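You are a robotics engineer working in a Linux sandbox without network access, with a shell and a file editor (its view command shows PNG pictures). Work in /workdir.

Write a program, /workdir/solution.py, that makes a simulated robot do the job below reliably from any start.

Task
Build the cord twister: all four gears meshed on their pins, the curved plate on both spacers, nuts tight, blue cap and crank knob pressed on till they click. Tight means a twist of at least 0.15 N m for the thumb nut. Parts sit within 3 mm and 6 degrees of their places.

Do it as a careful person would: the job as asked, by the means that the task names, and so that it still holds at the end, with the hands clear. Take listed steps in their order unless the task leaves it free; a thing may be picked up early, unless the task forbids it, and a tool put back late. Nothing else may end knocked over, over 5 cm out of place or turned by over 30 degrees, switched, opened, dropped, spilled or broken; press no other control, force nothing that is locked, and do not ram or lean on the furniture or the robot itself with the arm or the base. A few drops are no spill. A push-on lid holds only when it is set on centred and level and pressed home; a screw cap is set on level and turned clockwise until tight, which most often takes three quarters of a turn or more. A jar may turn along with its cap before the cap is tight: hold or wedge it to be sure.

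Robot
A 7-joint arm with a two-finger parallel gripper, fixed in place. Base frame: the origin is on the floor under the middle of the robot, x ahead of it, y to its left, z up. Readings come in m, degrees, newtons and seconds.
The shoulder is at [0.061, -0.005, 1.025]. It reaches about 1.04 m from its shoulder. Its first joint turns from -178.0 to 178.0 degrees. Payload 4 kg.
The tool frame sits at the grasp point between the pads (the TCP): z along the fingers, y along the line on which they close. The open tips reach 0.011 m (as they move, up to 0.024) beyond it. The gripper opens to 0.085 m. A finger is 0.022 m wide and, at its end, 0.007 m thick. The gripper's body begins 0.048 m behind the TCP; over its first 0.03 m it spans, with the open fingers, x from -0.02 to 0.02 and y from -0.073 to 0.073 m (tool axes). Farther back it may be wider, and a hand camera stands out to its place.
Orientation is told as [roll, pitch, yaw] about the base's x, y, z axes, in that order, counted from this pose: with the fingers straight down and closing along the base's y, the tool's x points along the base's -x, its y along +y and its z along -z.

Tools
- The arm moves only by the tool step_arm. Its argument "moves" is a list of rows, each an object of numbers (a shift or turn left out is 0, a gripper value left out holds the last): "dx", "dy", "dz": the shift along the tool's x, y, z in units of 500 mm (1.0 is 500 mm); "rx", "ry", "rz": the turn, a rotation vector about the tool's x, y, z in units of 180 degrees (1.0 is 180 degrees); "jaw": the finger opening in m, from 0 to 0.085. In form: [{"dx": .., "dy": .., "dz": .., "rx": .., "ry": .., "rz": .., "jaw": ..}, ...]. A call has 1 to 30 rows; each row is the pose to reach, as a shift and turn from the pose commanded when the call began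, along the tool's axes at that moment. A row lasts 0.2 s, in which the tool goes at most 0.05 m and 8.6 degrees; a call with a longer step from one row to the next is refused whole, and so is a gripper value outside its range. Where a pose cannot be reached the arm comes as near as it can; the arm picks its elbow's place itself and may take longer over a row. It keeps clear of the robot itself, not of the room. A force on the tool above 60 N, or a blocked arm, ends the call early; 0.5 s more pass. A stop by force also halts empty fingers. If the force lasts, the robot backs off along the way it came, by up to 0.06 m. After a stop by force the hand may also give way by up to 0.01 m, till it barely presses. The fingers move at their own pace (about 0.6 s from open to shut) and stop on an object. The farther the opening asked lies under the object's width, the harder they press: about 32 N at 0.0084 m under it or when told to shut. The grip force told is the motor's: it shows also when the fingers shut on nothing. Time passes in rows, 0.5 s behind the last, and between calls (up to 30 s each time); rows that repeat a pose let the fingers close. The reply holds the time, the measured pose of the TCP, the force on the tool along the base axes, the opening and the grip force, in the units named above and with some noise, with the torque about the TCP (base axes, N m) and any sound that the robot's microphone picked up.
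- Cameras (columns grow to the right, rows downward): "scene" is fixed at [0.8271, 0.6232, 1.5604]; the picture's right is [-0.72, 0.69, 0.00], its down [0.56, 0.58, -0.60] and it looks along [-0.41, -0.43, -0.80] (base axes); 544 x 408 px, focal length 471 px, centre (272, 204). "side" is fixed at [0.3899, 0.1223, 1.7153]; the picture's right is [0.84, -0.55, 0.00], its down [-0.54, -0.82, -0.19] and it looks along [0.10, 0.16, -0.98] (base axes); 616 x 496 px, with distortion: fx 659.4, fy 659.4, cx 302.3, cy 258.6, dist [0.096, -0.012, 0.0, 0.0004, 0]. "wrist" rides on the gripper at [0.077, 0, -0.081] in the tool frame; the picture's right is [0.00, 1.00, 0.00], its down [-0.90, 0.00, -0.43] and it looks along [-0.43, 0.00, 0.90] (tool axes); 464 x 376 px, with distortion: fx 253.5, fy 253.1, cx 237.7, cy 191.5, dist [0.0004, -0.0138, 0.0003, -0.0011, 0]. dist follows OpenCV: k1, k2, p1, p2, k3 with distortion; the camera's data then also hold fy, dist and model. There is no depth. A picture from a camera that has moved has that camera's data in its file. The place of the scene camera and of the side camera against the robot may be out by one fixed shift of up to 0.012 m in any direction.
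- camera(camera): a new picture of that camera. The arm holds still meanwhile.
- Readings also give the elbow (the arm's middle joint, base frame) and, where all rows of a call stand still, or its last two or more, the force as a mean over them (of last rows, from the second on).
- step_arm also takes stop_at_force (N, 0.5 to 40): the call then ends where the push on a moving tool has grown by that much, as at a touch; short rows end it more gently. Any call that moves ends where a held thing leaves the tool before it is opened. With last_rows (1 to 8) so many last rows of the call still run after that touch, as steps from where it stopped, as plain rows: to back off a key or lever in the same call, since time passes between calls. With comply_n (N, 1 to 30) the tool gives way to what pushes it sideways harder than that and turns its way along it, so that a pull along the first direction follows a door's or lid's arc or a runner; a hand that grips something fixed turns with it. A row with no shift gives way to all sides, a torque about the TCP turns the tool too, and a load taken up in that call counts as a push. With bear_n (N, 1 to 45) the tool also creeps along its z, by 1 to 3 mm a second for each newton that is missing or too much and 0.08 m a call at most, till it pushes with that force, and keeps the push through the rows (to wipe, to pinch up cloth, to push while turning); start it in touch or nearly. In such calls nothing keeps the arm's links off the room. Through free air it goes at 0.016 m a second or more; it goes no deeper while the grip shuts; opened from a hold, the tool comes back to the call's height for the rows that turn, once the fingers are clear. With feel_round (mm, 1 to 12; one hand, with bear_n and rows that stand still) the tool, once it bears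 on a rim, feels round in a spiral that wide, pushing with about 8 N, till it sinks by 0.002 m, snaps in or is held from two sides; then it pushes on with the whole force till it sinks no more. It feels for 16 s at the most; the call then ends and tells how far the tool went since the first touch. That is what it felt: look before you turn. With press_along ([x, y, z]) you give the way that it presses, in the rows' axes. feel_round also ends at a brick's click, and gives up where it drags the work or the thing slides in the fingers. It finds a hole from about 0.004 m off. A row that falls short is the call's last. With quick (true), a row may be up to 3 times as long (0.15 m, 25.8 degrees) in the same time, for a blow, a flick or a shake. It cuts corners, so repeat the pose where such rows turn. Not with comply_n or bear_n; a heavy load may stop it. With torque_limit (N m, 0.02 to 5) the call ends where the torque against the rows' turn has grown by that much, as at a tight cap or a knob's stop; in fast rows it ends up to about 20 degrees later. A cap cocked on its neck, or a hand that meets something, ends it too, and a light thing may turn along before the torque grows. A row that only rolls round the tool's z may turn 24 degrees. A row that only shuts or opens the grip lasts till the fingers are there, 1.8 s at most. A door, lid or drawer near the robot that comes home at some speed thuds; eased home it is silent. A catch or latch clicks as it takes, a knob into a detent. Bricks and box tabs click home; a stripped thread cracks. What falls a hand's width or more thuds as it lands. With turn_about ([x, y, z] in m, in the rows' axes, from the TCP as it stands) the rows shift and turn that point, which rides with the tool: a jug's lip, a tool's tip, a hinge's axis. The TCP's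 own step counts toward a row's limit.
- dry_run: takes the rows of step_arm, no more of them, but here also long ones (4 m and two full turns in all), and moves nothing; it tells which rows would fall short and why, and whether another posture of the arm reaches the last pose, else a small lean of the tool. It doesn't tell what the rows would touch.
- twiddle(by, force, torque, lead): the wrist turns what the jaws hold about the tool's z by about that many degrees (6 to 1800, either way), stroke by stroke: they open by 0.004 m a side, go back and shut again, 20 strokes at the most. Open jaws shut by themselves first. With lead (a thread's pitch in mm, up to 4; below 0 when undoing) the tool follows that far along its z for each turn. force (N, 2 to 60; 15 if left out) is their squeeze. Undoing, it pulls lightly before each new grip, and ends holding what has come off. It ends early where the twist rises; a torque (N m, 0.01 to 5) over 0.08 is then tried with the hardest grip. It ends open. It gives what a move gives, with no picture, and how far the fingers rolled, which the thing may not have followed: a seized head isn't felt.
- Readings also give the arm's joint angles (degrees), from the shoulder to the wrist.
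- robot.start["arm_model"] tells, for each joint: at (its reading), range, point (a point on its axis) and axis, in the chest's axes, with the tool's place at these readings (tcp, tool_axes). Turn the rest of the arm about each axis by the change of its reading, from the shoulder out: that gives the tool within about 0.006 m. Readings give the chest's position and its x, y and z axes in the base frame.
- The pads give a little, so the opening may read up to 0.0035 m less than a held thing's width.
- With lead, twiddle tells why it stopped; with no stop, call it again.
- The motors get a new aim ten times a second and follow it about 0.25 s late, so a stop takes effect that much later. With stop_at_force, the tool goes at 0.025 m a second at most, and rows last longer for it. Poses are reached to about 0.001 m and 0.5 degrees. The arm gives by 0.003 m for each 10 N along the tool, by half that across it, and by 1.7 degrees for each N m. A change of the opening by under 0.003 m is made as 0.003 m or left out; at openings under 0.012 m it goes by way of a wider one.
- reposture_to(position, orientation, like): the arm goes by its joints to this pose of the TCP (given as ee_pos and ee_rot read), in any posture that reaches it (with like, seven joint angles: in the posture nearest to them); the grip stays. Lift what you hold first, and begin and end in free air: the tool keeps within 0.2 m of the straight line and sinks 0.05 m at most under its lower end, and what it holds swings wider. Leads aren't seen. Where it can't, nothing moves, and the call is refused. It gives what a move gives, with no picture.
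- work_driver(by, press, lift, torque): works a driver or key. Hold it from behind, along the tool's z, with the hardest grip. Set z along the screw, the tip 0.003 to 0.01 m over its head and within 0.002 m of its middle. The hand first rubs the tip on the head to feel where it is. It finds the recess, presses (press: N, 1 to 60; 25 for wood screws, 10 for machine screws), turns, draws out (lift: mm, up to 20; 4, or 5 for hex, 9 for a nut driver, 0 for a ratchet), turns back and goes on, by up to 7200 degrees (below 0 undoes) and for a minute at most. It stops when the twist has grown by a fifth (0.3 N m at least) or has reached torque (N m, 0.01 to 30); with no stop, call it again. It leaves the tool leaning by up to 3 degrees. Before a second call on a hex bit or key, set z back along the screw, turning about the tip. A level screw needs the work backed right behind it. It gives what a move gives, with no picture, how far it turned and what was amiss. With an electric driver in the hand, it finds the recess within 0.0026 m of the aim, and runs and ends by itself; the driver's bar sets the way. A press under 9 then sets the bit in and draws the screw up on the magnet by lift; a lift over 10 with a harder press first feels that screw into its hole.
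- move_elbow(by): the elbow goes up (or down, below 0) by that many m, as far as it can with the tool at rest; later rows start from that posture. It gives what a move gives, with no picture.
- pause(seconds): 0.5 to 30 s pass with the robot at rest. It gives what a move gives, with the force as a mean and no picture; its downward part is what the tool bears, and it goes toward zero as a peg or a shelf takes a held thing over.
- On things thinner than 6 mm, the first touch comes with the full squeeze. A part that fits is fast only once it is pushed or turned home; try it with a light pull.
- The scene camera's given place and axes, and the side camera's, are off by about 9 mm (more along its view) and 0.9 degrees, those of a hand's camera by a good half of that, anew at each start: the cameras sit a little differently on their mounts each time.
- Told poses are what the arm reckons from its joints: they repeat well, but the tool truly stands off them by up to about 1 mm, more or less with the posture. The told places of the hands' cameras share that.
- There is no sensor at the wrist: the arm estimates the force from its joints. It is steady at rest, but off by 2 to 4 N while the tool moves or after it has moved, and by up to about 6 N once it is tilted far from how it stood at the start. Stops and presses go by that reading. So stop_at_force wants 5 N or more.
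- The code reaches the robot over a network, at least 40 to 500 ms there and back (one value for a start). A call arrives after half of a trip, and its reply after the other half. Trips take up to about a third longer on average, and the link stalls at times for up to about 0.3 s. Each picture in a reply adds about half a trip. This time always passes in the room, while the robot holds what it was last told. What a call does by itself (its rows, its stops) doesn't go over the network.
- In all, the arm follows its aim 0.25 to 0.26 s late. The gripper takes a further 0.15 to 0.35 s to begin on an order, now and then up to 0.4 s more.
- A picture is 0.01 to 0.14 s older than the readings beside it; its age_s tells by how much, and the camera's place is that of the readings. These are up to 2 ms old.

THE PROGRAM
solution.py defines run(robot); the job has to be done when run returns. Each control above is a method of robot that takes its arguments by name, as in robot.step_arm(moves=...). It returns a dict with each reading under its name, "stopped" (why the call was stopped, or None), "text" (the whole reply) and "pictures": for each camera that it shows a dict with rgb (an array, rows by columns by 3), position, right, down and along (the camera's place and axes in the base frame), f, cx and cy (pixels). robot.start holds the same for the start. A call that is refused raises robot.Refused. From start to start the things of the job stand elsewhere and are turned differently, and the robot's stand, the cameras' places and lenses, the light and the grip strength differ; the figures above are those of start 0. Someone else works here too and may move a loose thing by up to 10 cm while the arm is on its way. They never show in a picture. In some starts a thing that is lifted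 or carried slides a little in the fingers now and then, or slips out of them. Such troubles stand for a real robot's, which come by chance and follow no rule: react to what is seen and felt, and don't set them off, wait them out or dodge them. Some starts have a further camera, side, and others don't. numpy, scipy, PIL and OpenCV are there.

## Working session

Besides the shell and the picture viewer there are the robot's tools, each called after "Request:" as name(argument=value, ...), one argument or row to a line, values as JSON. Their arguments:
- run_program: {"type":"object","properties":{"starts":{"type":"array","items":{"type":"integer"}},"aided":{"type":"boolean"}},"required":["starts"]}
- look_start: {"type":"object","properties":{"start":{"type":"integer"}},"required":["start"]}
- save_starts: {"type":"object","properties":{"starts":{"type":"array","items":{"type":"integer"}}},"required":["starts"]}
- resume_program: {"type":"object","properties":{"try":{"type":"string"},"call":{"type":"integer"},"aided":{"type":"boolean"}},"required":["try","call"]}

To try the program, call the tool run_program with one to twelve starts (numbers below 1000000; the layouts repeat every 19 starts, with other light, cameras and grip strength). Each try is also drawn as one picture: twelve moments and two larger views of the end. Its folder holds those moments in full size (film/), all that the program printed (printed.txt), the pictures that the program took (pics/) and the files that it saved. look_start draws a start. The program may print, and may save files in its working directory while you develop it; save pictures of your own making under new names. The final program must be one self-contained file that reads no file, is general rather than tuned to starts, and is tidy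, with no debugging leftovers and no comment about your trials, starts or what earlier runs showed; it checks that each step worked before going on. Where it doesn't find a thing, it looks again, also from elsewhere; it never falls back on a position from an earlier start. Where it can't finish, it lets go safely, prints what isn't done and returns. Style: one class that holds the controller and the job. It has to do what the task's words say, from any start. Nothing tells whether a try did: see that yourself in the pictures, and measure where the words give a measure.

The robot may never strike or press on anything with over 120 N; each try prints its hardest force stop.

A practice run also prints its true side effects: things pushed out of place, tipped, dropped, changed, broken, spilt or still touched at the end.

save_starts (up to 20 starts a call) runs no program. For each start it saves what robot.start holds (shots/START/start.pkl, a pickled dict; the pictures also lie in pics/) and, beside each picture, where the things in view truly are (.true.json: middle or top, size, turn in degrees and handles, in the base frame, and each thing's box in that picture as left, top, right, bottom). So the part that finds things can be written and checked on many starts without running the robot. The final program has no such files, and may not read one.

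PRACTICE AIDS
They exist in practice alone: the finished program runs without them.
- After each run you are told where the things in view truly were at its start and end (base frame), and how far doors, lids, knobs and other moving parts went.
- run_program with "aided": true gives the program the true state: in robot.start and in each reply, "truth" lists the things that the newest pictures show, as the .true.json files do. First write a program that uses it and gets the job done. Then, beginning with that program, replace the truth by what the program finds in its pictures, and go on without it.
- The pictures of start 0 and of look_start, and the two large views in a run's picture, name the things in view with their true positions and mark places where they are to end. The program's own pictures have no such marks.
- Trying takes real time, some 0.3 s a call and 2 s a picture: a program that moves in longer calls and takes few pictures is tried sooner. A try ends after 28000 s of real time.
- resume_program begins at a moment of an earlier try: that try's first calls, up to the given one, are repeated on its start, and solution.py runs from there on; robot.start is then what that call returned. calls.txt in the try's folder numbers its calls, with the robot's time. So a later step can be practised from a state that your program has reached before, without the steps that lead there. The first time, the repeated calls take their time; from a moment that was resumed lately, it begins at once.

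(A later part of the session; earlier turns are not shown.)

View /workdir/v/s.png

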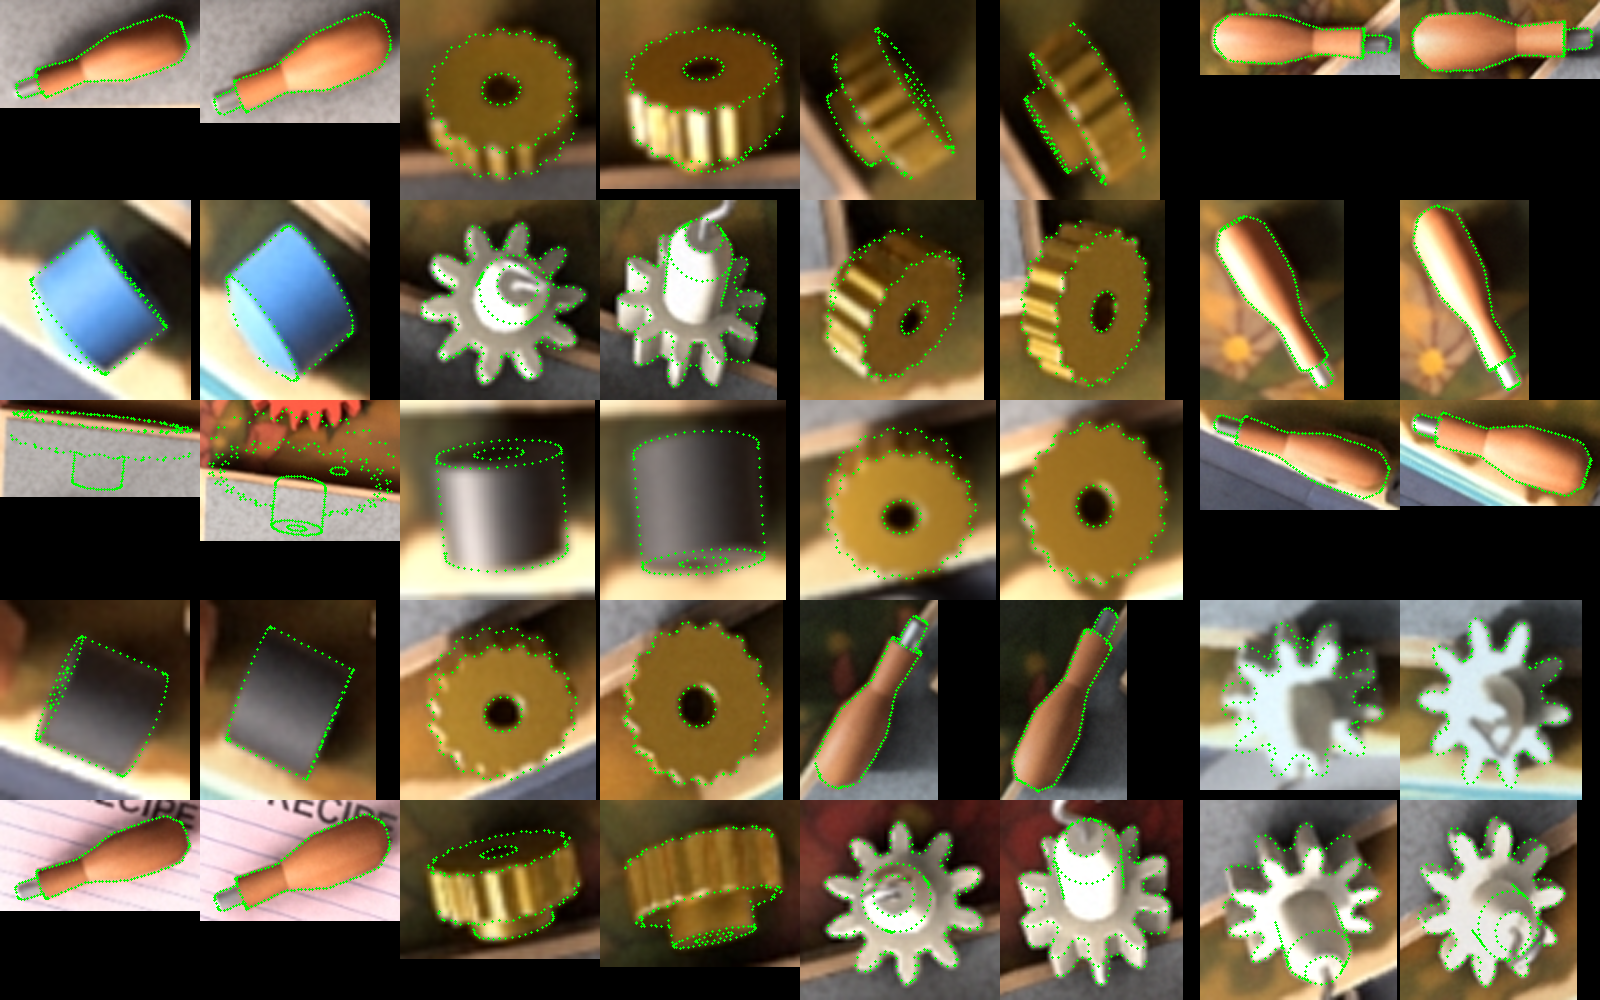

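```bash
cd /workdir && ls -la . src dev runs && wc -l src/*.py dev/*.py && cat src/a_geom.py src/b_shape.py
```

```text
.:
total 52
drwxr-xr-x  9 agent agent 4096 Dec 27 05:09 .
drwxr-xr-x 22 root  root  4096 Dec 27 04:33 ..
drwxr-xr-x  2 agent agent 4096 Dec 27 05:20 dev
-rw-r--r--  1 agent agent 1236 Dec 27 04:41 mont.py
drwxr-xr-x  2 agent agent 4096 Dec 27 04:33 pics
drwxr-xr-x 11 agent agent 4096 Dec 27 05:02 runs
drwxr-xr-x 21 agent agent 4096 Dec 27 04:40 shots
-rw-r--r--  1 agent agent 4378 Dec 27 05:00 solution.py
drwxr-xr-x  2 agent agent 4096 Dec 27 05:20 src
drwxr-xr-x  3 agent agent 4096 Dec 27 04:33 start0
-rw-r--r--  1 agent agent  706 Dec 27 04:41 tr.py
drwxr-xr-x  2 agent agent 4096 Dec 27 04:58 v

dev:
total 92
drwxr-xr-x 2 agent agent 4096 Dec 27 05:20 .
drwxr-xr-x 9 agent agent 4096 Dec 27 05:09 ..
-rw-r--r-- 1 agent agent 2261 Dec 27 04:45 core0.py
-rw-r--r-- 1 agent agent  420 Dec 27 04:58 crop1.py
-rw-r--r-- 1 agent agent 3800 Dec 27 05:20 lib.py
-rw-r--r-- 1 agent agent  850 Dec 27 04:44 sheet.py
-rw-r--r-- 1 agent agent  414 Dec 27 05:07 t1.py
-rw-r--r-- 1 agent agent 1426 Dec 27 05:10 t2.py
-rw-r--r-- 1 agent agent 2451 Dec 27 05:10 t3.py
-rw-r--r-- 1 agent agent 1702 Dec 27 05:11 t4.py
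-rw-r--r-- 1 agent agent 1318 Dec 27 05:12 t5.py
-rw-r--r-- 1 agent agent  590 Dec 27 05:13 t6.py
-rw-r--r-- 1 agent agent 2197 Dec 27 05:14 t7.py
-rw-r--r-- 1 agent agent 1848 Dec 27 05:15 t8.py
-rw-r--r-- 1 agent agent 1103 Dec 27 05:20 t9.py
-rw-r--r-- 1 agent agent  224 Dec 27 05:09 x0.npy
-rw-r--r-- 1 agent agent  704 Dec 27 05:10 x1.npy
-rw-r--r-- 1 agent agent  248 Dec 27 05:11 x_005_start1.npy
-rw-r--r-- 1 agent agent  248 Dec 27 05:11 x_005_start13.npy
-rw-r--r-- 1 agent agent  248 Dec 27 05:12 x_005_start15.npy
-rw-r--r-- 1 agent agent  248 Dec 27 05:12 x_005_start17.npy
-rw-r--r-- 1 agent agent  248 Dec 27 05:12 x_005_start18.npy
-rw-r--r-- 1 agent agent  248 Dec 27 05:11 x_005_start5.npy

runs:
total 44
drwxr-xr-x 11 agent agent 4096 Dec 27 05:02 .
drwxr-xr-x  9 agent agent 4096 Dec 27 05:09 ..
drwxr-xr-x  3 agent agent 4096 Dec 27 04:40 002_start1
drwxr-xr-x  4 agent agent 4096 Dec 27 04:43 003_start0
drwxr-xr-x  4 agent agent 4096 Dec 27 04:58 004_start0
drwxr-xr-x  4 agent agent 4096 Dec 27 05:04 005_start1
drwxr-xr-x  4 agent agent 4096 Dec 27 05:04 005_start13
drwxr-xr-x  4 agent agent 4096 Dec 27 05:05 005_start15
drwxr-xr-x  4 agent agent 4096 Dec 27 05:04 005_start17
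drwxr-xr-x  4 agent agent 4096 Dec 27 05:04 005_start18
drwxr-xr-x  4 agent agent 4096 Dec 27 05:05 005_start5

src:
total 44
drwxr-xr-x 2 agent agent 4096 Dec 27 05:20 .
drwxr-xr-x 9 agent agent 4096 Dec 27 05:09 ..
-rw-r--r-- 1 agent agent 2482 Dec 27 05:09 a_geom.py
-rw-r--r-- 1 agent agent 5204 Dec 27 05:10 b_shape.py
-rw-r--r-- 1 agent agent 5105 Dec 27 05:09 c_vision.py
-rw-r--r-- 1 agent agent 4189 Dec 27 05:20 d_kit.py
-rw-r--r-- 1 agent agent 5718 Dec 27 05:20 e_search.py
   95 src/a_geom.py
  113 src/b_shape.py
  105 src/c_vision.py
   88 src/d_kit.py
  117 src/e_search.py
   43 dev/core0.py
   10 dev/crop1.py
   61 dev/lib.py
   15 dev/sheet.py
    7 dev/t1.py
   25 dev/t2.py
   37 dev/t3.py
   24 dev/t4.py
   19 dev/t5.py
   11 dev/t6.py
   35 dev/t7.py
   26 dev/t8.py
   15 dev/t9.py
  846 total
"""Builds the cord twister from its loose parts.

The parts are found with the wrist camera by fitting their known shapes to the edges in its
pictures.  Each one is set upright if need be, taken from above, and put on its pin by feel.
Lengths are in metres and angles in degrees; shapes are written in millimetres.
"""
from types import SimpleNamespace as Record

import cv2
import numpy as np
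from scipy import ndimage
from scipy.spatial.transform import Rotation

MM = 0.001
UP = np.array([0.0, 0.0, 1.0])
TOOL_DOWN = np.diag([-1.0, 1.0, -1.0])


# ---------------------------------------------------------------- frames

def unit(v):
    v = np.asarray(v, float)
    return v / np.maximum(np.linalg.norm(v, axis=-1, keepdims=True), 1e-12)


def wrap(angle, period=360.0):
    return (angle + period / 2) % period - period / 2


def turn(vector):
    """Rotation matrix of a rotation vector in degrees."""
    return cv2.Rodrigues(np.radians(np.asarray(vector, float)))[0]


def turn_vector(matrix):
    return Rotation.from_matrix(matrix[:3, :3]).as_rotvec(degrees=True)


def frame(position=(0, 0, 0), axes=None):
    pose = np.eye(4)
    pose[:3, 3] = position
    if axes is not None:
        pose[:3, :3] = axes
    return pose


def spin(angle):
    return frame(axes=turn([0, 0, angle]))


def inverse(pose):
    return frame(-pose[:3, :3].T @ pose[:3, 3], pose[:3, :3].T)


def apply(pose, points):
    return np.asarray(points, float) @ pose[:3, :3].T + pose[:3, 3]


def shifted(pose, by):
    return frame(pose[:3, 3] + by, pose[:3, :3])


def nudged(pose, step):
    """The pose moved in its own axes by six numbers: millimetres, then degrees."""
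    return pose @ frame(np.asarray(step[:3]) * MM, turn(step[3:6]))


def heading(v):
    return np.degrees(np.arctan2(v[1], v[0]))


def direction(angle):
    return np.array([np.cos(np.radians(angle)), np.sin(np.radians(angle)), 0.0])


def angle_between(a, b):
    return np.degrees(np.arccos(np.clip(unit(a) @ unit(b), -1, 1)))


def tilt_of(pose):
    return angle_between(pose[:3, 2], UP)


def swing(a, b):
    """The least rotation that takes direction a to direction b."""
    axis = np.cross(a, b)
    if np.linalg.norm(axis) < 1e-9:
        axis = np.cross(a, [1.0, 0.3, 0.1])
    return turn(unit(axis) * angle_between(a, b))


def tool_axes(yaw, lean=0.0):
    """Fingers down; a positive lean swings the fingertips toward the camera's side."""
    return turn([0, 0, yaw]) @ TOOL_DOWN @ turn([0, lean, 0])


# ---------------------------------------------------------------- shapes

def circle(radius, z, centre=(0.0, 0.0), gap=1.2 * MM):
    """Points on a level circle, with their tangents."""
    a = np.linspace(0, 2 * np.pi, max(10, int(2 * np.pi * radius / gap)), endpoint=False)
    c, s = np.cos(a), np.sin(a)
    return np.c_[centre[0] + radius * c, centre[1] + radius * s, z + 0 * a, -s, c, 0 * a]


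def segment(a, b, gap=1.2 * MM):
    """Points on a straight line, with their tangents."""
    a, b = np.asarray(a, float), np.asarray(b, float)
    n = max(1, int(round(np.linalg.norm(b - a) / gap)))
    t = (np.arange(n)[:, None] + 0.5) / n
    return np.c_[a + t * (b - a), np.tile(unit(b - a), (n, 1))]


def lathe(profile, rims=(), at=(0, 0), sides=True):
    """A turned solid from (radius, height) pairs, with the circles that show as edges."""
    profile, at = np.array(profile, float) * MM, np.array(at, float) * MM
    edges = [circle(r * MM, z * MM, at) for r, z in rims]
    return Record(profile=profile, at=at, sides=sides, outline=None,
                  low=profile[0, 1], high=profile[-1, 1], edges=edges)


def prism(outline, low, high, holes=(), gap=1.2, foot=True):
    """An upright solid from its outline and its (x, y, radius) holes."""
    outline, low, high = np.array(outline, float) * MM, low * MM, high * MM
    edges = [circle(r * MM, high, (x * MM, y * MM)) for x, y, r in holes]
    for z in (high, low) if foot else (high,):
        edges += [segment([*a, z], [*b, z], gap * MM)
                  for a, b in zip(outline, np.roll(outline, -1, 0))]
    cell, corner = 0.2 * MM, outline.min(0) - MM
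    size = np.ceil((outline.max(0) + MM - corner) / cell).astype(int)
    mask = np.zeros(size[::-1], np.uint8)
    cv2.fillPoly(mask, [np.round((outline - corner) / cell).astype(np.int32)], 1)
    inward = cv2.distanceTransform(mask, cv2.DIST_L2, 3) * cell
    return Record(outline=outline, low=low, high=high, edges=edges, inward=inward,
                  corner=corner, cell=cell, bevel=0.0)


def slab(outline, low, high, bevel):
    """A prism with rounded top edges, which show clearly only where they are its horizon."""
    solid = prism(outline, low, high - bevel)
    solid.edges, solid.bevel = [], bevel * MM
    return solid


def toothed(count, flank):
    """Outline of a gear with a tooth along x, from (radius, half width) pairs up one flank."""
    flank = np.array(flank, float)
    half = np.arcsin(flank[:, 1] / flank[:, 0])
    angles = np.r_[-half, half[::-1]] + 2 * np.pi / count * np.arange(count)[:, None]
    radii = np.r_[flank[:, 0], flank[::-1, 0]]
    return np.c_[(radii * np.cos(angles)).ravel(), (radii * np.sin(angles)).ravel()]


def box_outline(length, width, at=(0, 0)):
    return np.array([[-1, -1], [1, -1], [1, 1], [-1, 1]]) * [length / 2, width / 2] + at


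def inside(solids, points, margin=0.0):
    """Which points lie in the solids, deeper than the margin."""
    hit = np.zeros(points.shape[:-1], bool)
    z = points[..., 2]
    for solid in solids:
        near = (z > solid.low + margin) & (z < solid.high - margin)
        p = points[near]
        if solid.outline is None:
            radius = np.interp(p[:, 2], solid.profile[:, 1], solid.profile[:, 0])
            hit[near] |= np.hypot(*(p[:, :2] - solid.at).T) < radius - margin
        else:
            i = np.round((p[:, :2] - solid.corner) / solid.cell).astype(int)
            i = np.clip(i, 0, np.array(solid.inward.shape[::-1]) - 1)
            hit[near] |= solid.inward[i[:, 1], i[:, 0]] > max(margin, 0)
    return hit


RAY_STEPS = np.r_[0.8, 1.6, 2.6, np.arange(4, 50, 2.0)] * MM


def visible_edges(solids, eye):
    """Edge points and tangents (n x 6) that an eye sees, all in the shape's own frame."""
    edges = []
    for solid in solids:
        edges += solid.edges
        if solid.outline is None and solid.sides:
            away = eye[:2] - solid.at
            for (r0, z0), (r1, z1) in zip(solid.profile, solid.profile[1:]):
                if z1 - z0 < 0.5 * MM:
                    continue
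                cosine = (r0 + (r1 - r0) / (z1 - z0) * (eye[2] - z0)) / (np.hypot(*away) + 1e-9)
                for side in (-1, 1) if abs(cosine) < 1 else ():
                    e = direction(heading(away) + side * np.degrees(np.arccos(cosine)))[:2]
                    edges.append(segment([*(solid.at + r0 * e), z0], [*(solid.at + r1 * e), z1]))
        elif solid.outline is not None and solid.bevel:
            for a, b in zip(solid.outline, np.roll(solid.outline, -1, 0)):
                a, b = np.r_[a, solid.high], np.r_[b, solid.high]
                along = unit(b - a)
                out = np.cross(along, UP)
                if (eye - a) @ out < -5 * MM:
                    shift = solid.bevel * (unit(np.cross(along, eye - a)) - out)
                    edges.append(segment(a + shift + 3 * MM * along, b + shift - 3 * MM * along,
                                         2.5 * MM))
    edges = np.vstack(edges)
    return edges[~hidden(solids, edges[:, :3], eye)]


def hidden(solids, points, eye):
    rays = points[:, None] + RAY_STEPS[:, None] * unit(eye - points)[:, None]
    return inside(solids, rays, 0.3 * MM).any(1)
```

```bash
cd /workdir && cat src/c_vision.py src/d_kit.py src/e_search.py
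```

```text
# ---------------------------------------------------------------- pictures

def make_view(picture):
    """A picture with its lens and its told place."""
    axes = np.c_[picture["right"], picture["down"], picture["along"]]
    told = frame(picture["position"], Rotation.from_matrix(axes).as_matrix())
    return Record(rgb=np.asarray(picture["rgb"], np.float32), told=told, pose=told, free=None,
                  focal=np.array([picture["f"], picture.get("fy", picture["f"])]),
                  centre=np.array([picture["cx"], picture["cy"]]) - 0.5,
                  lens=np.array(picture.get("dist", np.zeros(5)), float))


def pixels(view, local):
    """Pixels of points that are given in the camera's frame."""
    depth = np.maximum(local[..., 2], 0.005)
    x, y = np.clip(local[..., 0] / depth, -1.6, 1.6), np.clip(local[..., 1] / depth, -1.6, 1.6)
    k1, k2, p1, p2, k3 = view.lens
    r2 = x * x + y * y
    gain = 1 + r2 * (k1 + r2 * (k2 + r2 * k3))
    u = x * gain + 2 * p1 * x * y + p2 * (r2 + 2 * x * x)
    v = y * gain + p1 * (r2 + 2 * y * y) + 2 * p2 * x * y
    return np.stack([u, v], -1) * view.focal + view.centre


def project(view, points):
    return pixels(view, apply(inverse(view.pose), points))


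def sample(image, uv, border=cv2.BORDER_REPLICATE):
    """The image at the pixels uv (rows x columns x 2)."""
    return cv2.remap(image, uv.astype(np.float32), None, cv2.INTER_LINEAR, borderMode=border)


def in_sight(view, uv, margin=2):
    """Which pixels lie in the picture and are not covered by the fingers."""
    size = np.array(view.rgb.shape[1::-1])
    seen = ((uv > margin) & (uv < size - 1 - margin)).all(-1)
    if view.free is not None:
        i = np.clip(np.round(uv).astype(int), 0, size - 1)
        seen &= view.free[i[..., 1], i[..., 0]]
    return seen


def trace(view, local, edges):
    """Pixels and unit normals of edge points; local is the shape's pose seen from the camera."""
    points = apply(local, edges[:, :3])
    uv = pixels(view, points)
    along = pixels(view, points + 0.1 * MM * edges[:, 3:] @ local[:3, :3].T) - uv
    return uv, unit(along) @ [[0, 1], [-1, 0]]


def seek_edges(view, uv, normal, reach):
    """Offset along each normal of the best edge within reach, and that edge's contrast."""
    offsets = np.arange(-np.ceil(reach) - 1.5, np.ceil(reach) + 1.6, 0.5)
    spots = uv[:, None] + offsets[:, None] * normal[:, None]
    side = (normal @ [[0, 0.7], [-0.7, 0]])[:, None]
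    colour = (sample(view.rgb, spots + side) + sample(view.rgb, spots - side)) / 2
    change = np.linalg.norm(colour[:, 4:] - colour[:, :-4], axis=2)
    offsets, mid = offsets[3:-3], change[:, 1:-1]
    contrast = mid / (colour.mean((1, 2))[:, None] + 40)
    peak = (mid >= change[:, :-2]) & (mid >= change[:, 2:])
    merit = peak * np.sqrt(contrast) * np.exp(-0.5 * (offsets / (0.7 * reach)) ** 2)
    rows, best = np.arange(len(uv)), merit.argmax(1)
    left, top, right = (change[rows, best + k] for k in range(3))
    fine = np.clip(0.25 * (right - left) / np.maximum(2 * top - left - right, 1e-6), -0.25, 0.25)
    return offsets[best] + fine, contrast[rows, best] * peak[rows, best]


def fit_edges(layout, values, sigma, reaches=(5, 3.5, 2.5, 2, 1.5, 1.5), prior=None):
    """Adjusts the values until the shapes' edges lie on the pictures' edges.

    layout(values) lists (view, solids, pose of the solids seen from the camera).  sigma holds
    the values near the prior.  Returns the values and, for each entry, the share of edge
    points that found an edge.
    """
    values, sigma = np.array(values, float), np.asarray(sigma, float)
    prior = values.copy() if prior is None else np.asarray(prior, float)
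    for reach in reaches:
        entries = layout(values)
        moved = [layout(values + 0.02 * row) for row in np.eye(len(values))]
        normal_matrix, gradient = np.diag(1 / sigma ** 2), (prior - values) / sigma ** 2
        shares = []
        for k, (view, solids, local) in enumerate(entries):
            edges = visible_edges(solids, inverse(local)[:3, 3])
            uv, normal = trace(view, local, edges)
            seen = in_sight(view, uv)
            if seen.sum() < 8:
                shares.append(np.nan)
                continue
            edges, uv, normal = edges[seen], uv[seen], normal[seen]
            offset, contrast = seek_edges(view, uv, normal, reach)
            slope = np.zeros((len(uv), len(values)))
            for j, other in enumerate(moved):
                if not np.array_equal(other[k][2], local):
                    step = pixels(view, apply(other[k][2], edges[:, :3])) - uv
                    slope[:, j] = (step * normal).sum(1) / 0.02
            trust = contrast ** 2 / (contrast ** 2 + 0.13 ** 2)
            weight = trust / (1 + (offset / (0.4 * reach)) ** 2)
            normal_matrix += slope.T @ (slope * weight[:, None])
            gradient += slope.T @ (weight * offset)
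            shares.append(np.mean(trust * np.exp(-0.5 * (offset / 0.7) ** 2)))
        values += 1.3 * np.linalg.solve(normal_matrix, gradient)
    return values, np.array(shares)


# ---------------------------------------------------------------- the kit

BOARD_SIZE = np.array([500, 210]) * MM
BOARD_HEIGHT = 9.2 * MM
BASE_HEIGHT = 22 * MM
AXLE = np.array([0, -12.0])
GEAR_PINS = [AXLE + 51.8 * direction(a)[:2] for a in (45, 90, 135)]
STUDS = [AXLE + 54.0 * direction(a)[:2] for a in (-3, 183)]
CRANK_HOLE = np.array([24.5, 0, 10])

BASE_SLAB = [slab(box_outline(158.8, 122.9), -22, 0, 1.1)]
AXLE_SOLIDS = [lathe([(9, 0), (9, 0.4)], [(9, 0.4)], AXLE),
               lathe([(4, 0.4), (4, 28), (3, 29), (3, 36), (2, 37)],
                     [(4, 28), (3, 36), (2, 37)], AXLE)]
PIN_SOLIDS = [[lathe([(6, 0), (6, 0.4)], [(6, 0.4)], at),
               lathe([(2.95, 0.4), (2.95, 14.8), (2, 15.8)], [(2.95, 14.8), (2, 15.8)], at)]
              for at in GEAR_PINS]
STUD_SOLIDS = [[lathe([(2.9, 0), (2.9, 29), (2, 30)], [(2.9, 0), (2.9, 20), (2.9, 29), (2, 30)], at)]
               for at in STUDS]
BASE_SOLIDS = BASE_SLAB + AXLE_SOLIDS + sum(PIN_SOLIDS + STUD_SOLIDS, [])


def kind(name, count, solids, colour, grip, width, teeth=0, rough=None, hull=()):
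    """A kind of part, standing on z = 0.  grip is the span of heights that the pads may hold,
    colour is a mean and a spread of tints, rough a plainer shape for the first search and
    hull what else takes up room."""
    bulk = solids + list(hull)
    top = max(solid.high for solid in bulk)
    span = np.arange(-70, 70.1, 1.0) * MM
    grid = np.stack(np.meshgrid(span, span, np.arange(0.2 * MM, top, 1.15 * MM)), -1).reshape(-1, 3)
    cloud = grid[inside(bulk, grid)]
    body = cloud[inside(solids, cloud, MM)]
    return Record(name=name, count=count, solids=solids, rough=rough or solids, bulk=bulk,
                  colour=np.array(colour, np.float32), grip=np.array(grip) * MM, width=width * MM,
                  teeth=teeth, top=top, cloud=cloud, middle=np.array([0, 0, 1]) * body.mean(0),
                  core=body[np.random.default_rng(0).choice(len(body), 60)],
                  radius=np.hypot(*cloud[:, :2].T).max())


def plate_outline():
    arc = np.array([direction(a)[:2] for a in np.linspace(-14.6, 194.6, 22)])
    return np.r_[67.9 * arc, 37.7 * arc[::-1]]


def knurl_outline():
    return np.array([(11.9 if i % 2 else 13.6) * direction(11.25 * i)[:2] for i in range(32)])


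RED_GEAR = kind(
    "big red gear", 1,
    [prism(toothed(24, [(32.5, 3.0), (35.8, 2.2), (38.75, 0.9)]), 0, 10,
           [(*CRANK_HOLE[:2], 3.2)], gap=2.5),
     lathe([(11, 10), (11, 28)], [(11, 10), (11, 28), (4.2, 28)])],
    [(0.9, 0.05, -0.1), (0.35, 0.15, 0.8)], (12, 28), 22, teeth=24)
HOOK_GEAR = kind(
    "white hook gear", 3,
    [prism(toothed(10, [(11.5, 2.0), (15, 2.1), (17.8, 0.9)]), 0, 9.3, gap=2),
     lathe([(6.95, 9.3), (6.95, 24.3), (4, 29)], [(6.95, 24.3), (4, 29)])],
    [(0, 0, 0.4), (0.12, 0.15, 0.35)], (11, 24), 14, teeth=10,
    hull=[lathe([(1.5, 29), (1.5, 33), (6, 38), (6, 43), (3, 46)])])
SPACER = kind(
    "black spacer", 2,
    [lathe([(8.5, 0), (8.5, 14)], [(8.5, 0), (3.35, 0), (8.5, 14), (3.35, 14)])],
    [(0, 0, -0.9), (0.13, 0.15, 0.5)], (0, 14), 17)
PLATE = kind(
    "curved plate", 1,
    [prism(plate_outline(), 0, 6, [(*(at - AXLE), 7.7) for at in GEAR_PINS]
           + [(*(at - AXLE), 3.55) for at in STUDS], gap=2.5)],
    [(0.15, 0.2, 0.35), (0.12, 0.14, 0.35)], (0, 6), 30.2)
NUT_COLLAR = lathe([(7.5, 0), (7.5, 5)], [(7.5, 0), (3.35, 0)])
NUT = kind(
    "thumb nut", 2, [prism(knurl_outline(), 5, 14, [(0, 0, 3.35)], gap=2), NUT_COLLAR],
    [(0.2, 0.95, -0.4), (0.15, 0.35, 0.8)], (5, 14), 26.6, teeth=16,
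    rough=[lathe([(12.9, 5), (12.9, 14)], [(12.9, 5), (12.9, 14), (3.35, 14)]), NUT_COLLAR])
CAP = kind(
    "blue hub cap", 1,
    [lathe([(9.5, 0), (9.5, 12.1), (6.5, 13.7), (3.3, 14.7), (0, 15)],
           [(9.5, 0), (3.2, 0), (9.5, 12.1)])],
    [(-0.55, -0.35, 0), (0.25, 0.2, 0.8)], (0, 12), 19)
KNOB = kind(
    "crank knob", 1,
    [lathe([(2, 0), (2.9, 1), (2.9, 9)], [(2, 0)]),
     lathe([(5.1, 9), (4.2, 23.7), (8.4, 37.6), (8.55, 49.5), (8.1, 56), (4.2, 60.2)],
           [(5.1, 9), (4.2, 60.2)])],
    [(0.45, 0.4, 0), (0.15, 0.17, 0.7)], (37, 56), 17)
KINDS = [RED_GEAR, HOOK_GEAR, SPACER, PLATE, NUT, CAP, KNOB]


# ---------------------------------------------------------------- finding a part's pose

def tints(rgb, white):
    """Redness, yellowness and lightness of colours, as logarithms against the grey felt."""
    r, g, b = np.moveaxis(np.log((rgb + 8) / (white + 8)), -1, 0)
    return np.stack([r - g, g - b, (r + g + b) / 3], -1).astype(np.float32)


def likeness(tint, colour):
    return 1 / (1 + 0.25 * (((tint - colour[0]) / colour[1]) ** 2).sum(-1) ** 1.5)


def clue_maps(view, part_kind, middle, reach):
    """Round a pixel: how strong the edges are in eight directions, then the colour's likeness."""
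    size = 2 * reach + 1
    patch = cv2.getRectSubPix(view.rgb, (size, size), tuple(map(float, middle)))
    patch = cv2.GaussianBlur(patch, (0, 0), 0.7)
    level = cv2.GaussianBlur(patch.mean(2), (0, 0), 3) + 40
    gx, gy = (cv2.Sobel(patch, -1, *d) / (4 * level[..., None]) for d in ((1, 0), (0, 1)))
    xx, xy, yy = (gx * gx).sum(2), (gx * gy).sum(2), (gy * gy).sum(2)
    maps = []
    for a in np.arange(8) * np.pi / 8:
        c, s = np.cos(a), np.sin(a)
        across = c * c * xx + 2 * c * s * xy + s * s * yy
        maps.append(across / (across + 4 * (xx + yy - across) + 0.15 ** 2))
    maps.append(likeness(tints(patch, view.white), part_kind.colour))
    spots = np.stack(np.meshgrid(*[np.arange(size) - reach] * 2), -1) + middle
    return np.where(in_sight(view, spots), np.array(maps), 0.15).astype(np.float32)


def attitudes(part_kind, tilts):
    """Rotations that sample the ways in which a part may rest at the given tilts."""
    step = 10 if part_kind is KNOB else 20
    phases = np.arange(3) * 120 / part_kind.teeth if part_kind.teeth in (10, 24) else [0]
    found = []
    for tilt in tilts:
        count = max(1, int(round(360 * np.sin(np.radians(tilt)) / step)))
        count = max(count, 6) if 0 < tilt < 180 else count
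        found += [turn(tilt * direction(a)) @ turn([0, 0, phase])
                  for a in np.arange(count) * 360 / count for phase in phases]
    return found


def search_poses(views, part_kind, middle, spread, rotations, keep=4):
    """The poses, with the part's middle near the given one, that best explain the pictures."""
    steps = [np.linspace(-s, s, 2 * int(round(s / (1.2 * MM))) + 1) for s in spread]
    places = middle + np.stack(np.meshgrid(*steps), -1).reshape(-1, 3)
    size = np.linalg.norm(part_kind.cloud - part_kind.middle, axis=1).max()
    looks = []
    for view in views:
        centre = np.round(project(view, middle))
        shifts = np.round(project(view, places) - centre).astype(int)
        slack = np.abs(shifts).max()
        extent = int(1.5 * size * view.focal[0] / apply(inverse(view.pose), middle)[2]) + 3
        maps = clue_maps(view, part_kind, centre, extent + slack)
        windows = np.lib.stride_tricks.sliding_window_view(maps, (2 * slack + 1,) * 2, (1, 2))
        looks.append((view, centre, shifts + slack, extent, windows))
    results = []
    for rotation in rotations:
        pose = frame(middle - rotation @ part_kind.middle, rotation)
        total = 0
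        for view, centre, shifts, extent, windows in looks:
            local = inverse(view.pose) @ pose
            uv, normal = trace(view, local, visible_edges(part_kind.rough, inverse(local)[:3, 3]))
            bins = np.round(np.arctan2(normal[:, 1], normal[:, 0]) * 8 / np.pi).astype(int) % 8
            core = pixels(view, apply(local, part_kind.core))
            for layer, spots, weight in ((bins, uv, 1.0), (8, core, 0.5)):
                x, y = np.clip(np.round(spots - centre).astype(int) + extent, 0, 2 * extent).T
                total = total + weight * windows[layer, y, x].mean(0)[shifts[:, 1], shifts[:, 0]]
        best = total.argmax()
        results.append((total[best], shifted(pose, places[best] - middle)))
    chosen = []
    for _, pose in sorted(results, key=lambda result: -result[0]):
        if len(chosen) < keep and all(angle_between(pose[:3, 2], other[:3, 2]) > 22
                                      for other in chosen):
            chosen.append(pose)
    return chosen


def refine_pose(views, part_kind, pose, sigma=(3, 3, 3, 8, 8, 10), reaches=(3.5, 2.5, 2, 1.5, 1.5),
                solids=None):
    """Fits a part's pose to the edges.  Returns it with a score between 0 and about 1."""
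    pivot = frame(part_kind.middle)
    solids = solids or part_kind.solids

    def pose_at(values):
        return nudged(pose @ pivot, values) @ inverse(pivot)

    def layout(values):
        return [(view, solids, inverse(view.pose) @ pose_at(values)) for view in views]

    values, shares = fit_edges(layout, np.zeros(6), sigma, reaches)
    if np.isnan(shares).all():
        return pose, 0.0
    colour = []
    for view, _, local in layout(values):
        uv = pixels(view, apply(local, part_kind.core))
        uv = uv[in_sight(view, uv)]
        if len(uv):
            tint = tints(sample(view.rgb, uv[None]), view.white)
            colour.append(likeness(tint, part_kind.colour).mean())
    return pose_at(values), np.nanmean(shares) + 0.3 * (np.mean(colour or [0]) - 0.5)


def best_pose(views, part_kind, middle, spread, tilts):
    """Searches and then refines; returns the best pose and its score."""
    fits = []
    for pose in search_poses(views, part_kind, middle, spread, attitudes(part_kind, tilts)):
        if part_kind is NUT:
            pose, _ = refine_pose(views, NUT, pose, reaches=(3.5, 2.5, 2), solids=NUT.rough)
            fits += [refine_pose(views, NUT, pose @ spin(a), reaches=(2, 1.5, 1.5))
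                     for a in (0, 7.5, 15)]
        else:
            fits.append(refine_pose(views, part_kind, pose))
    return max(fits, key=lambda fit: fit[1])
```

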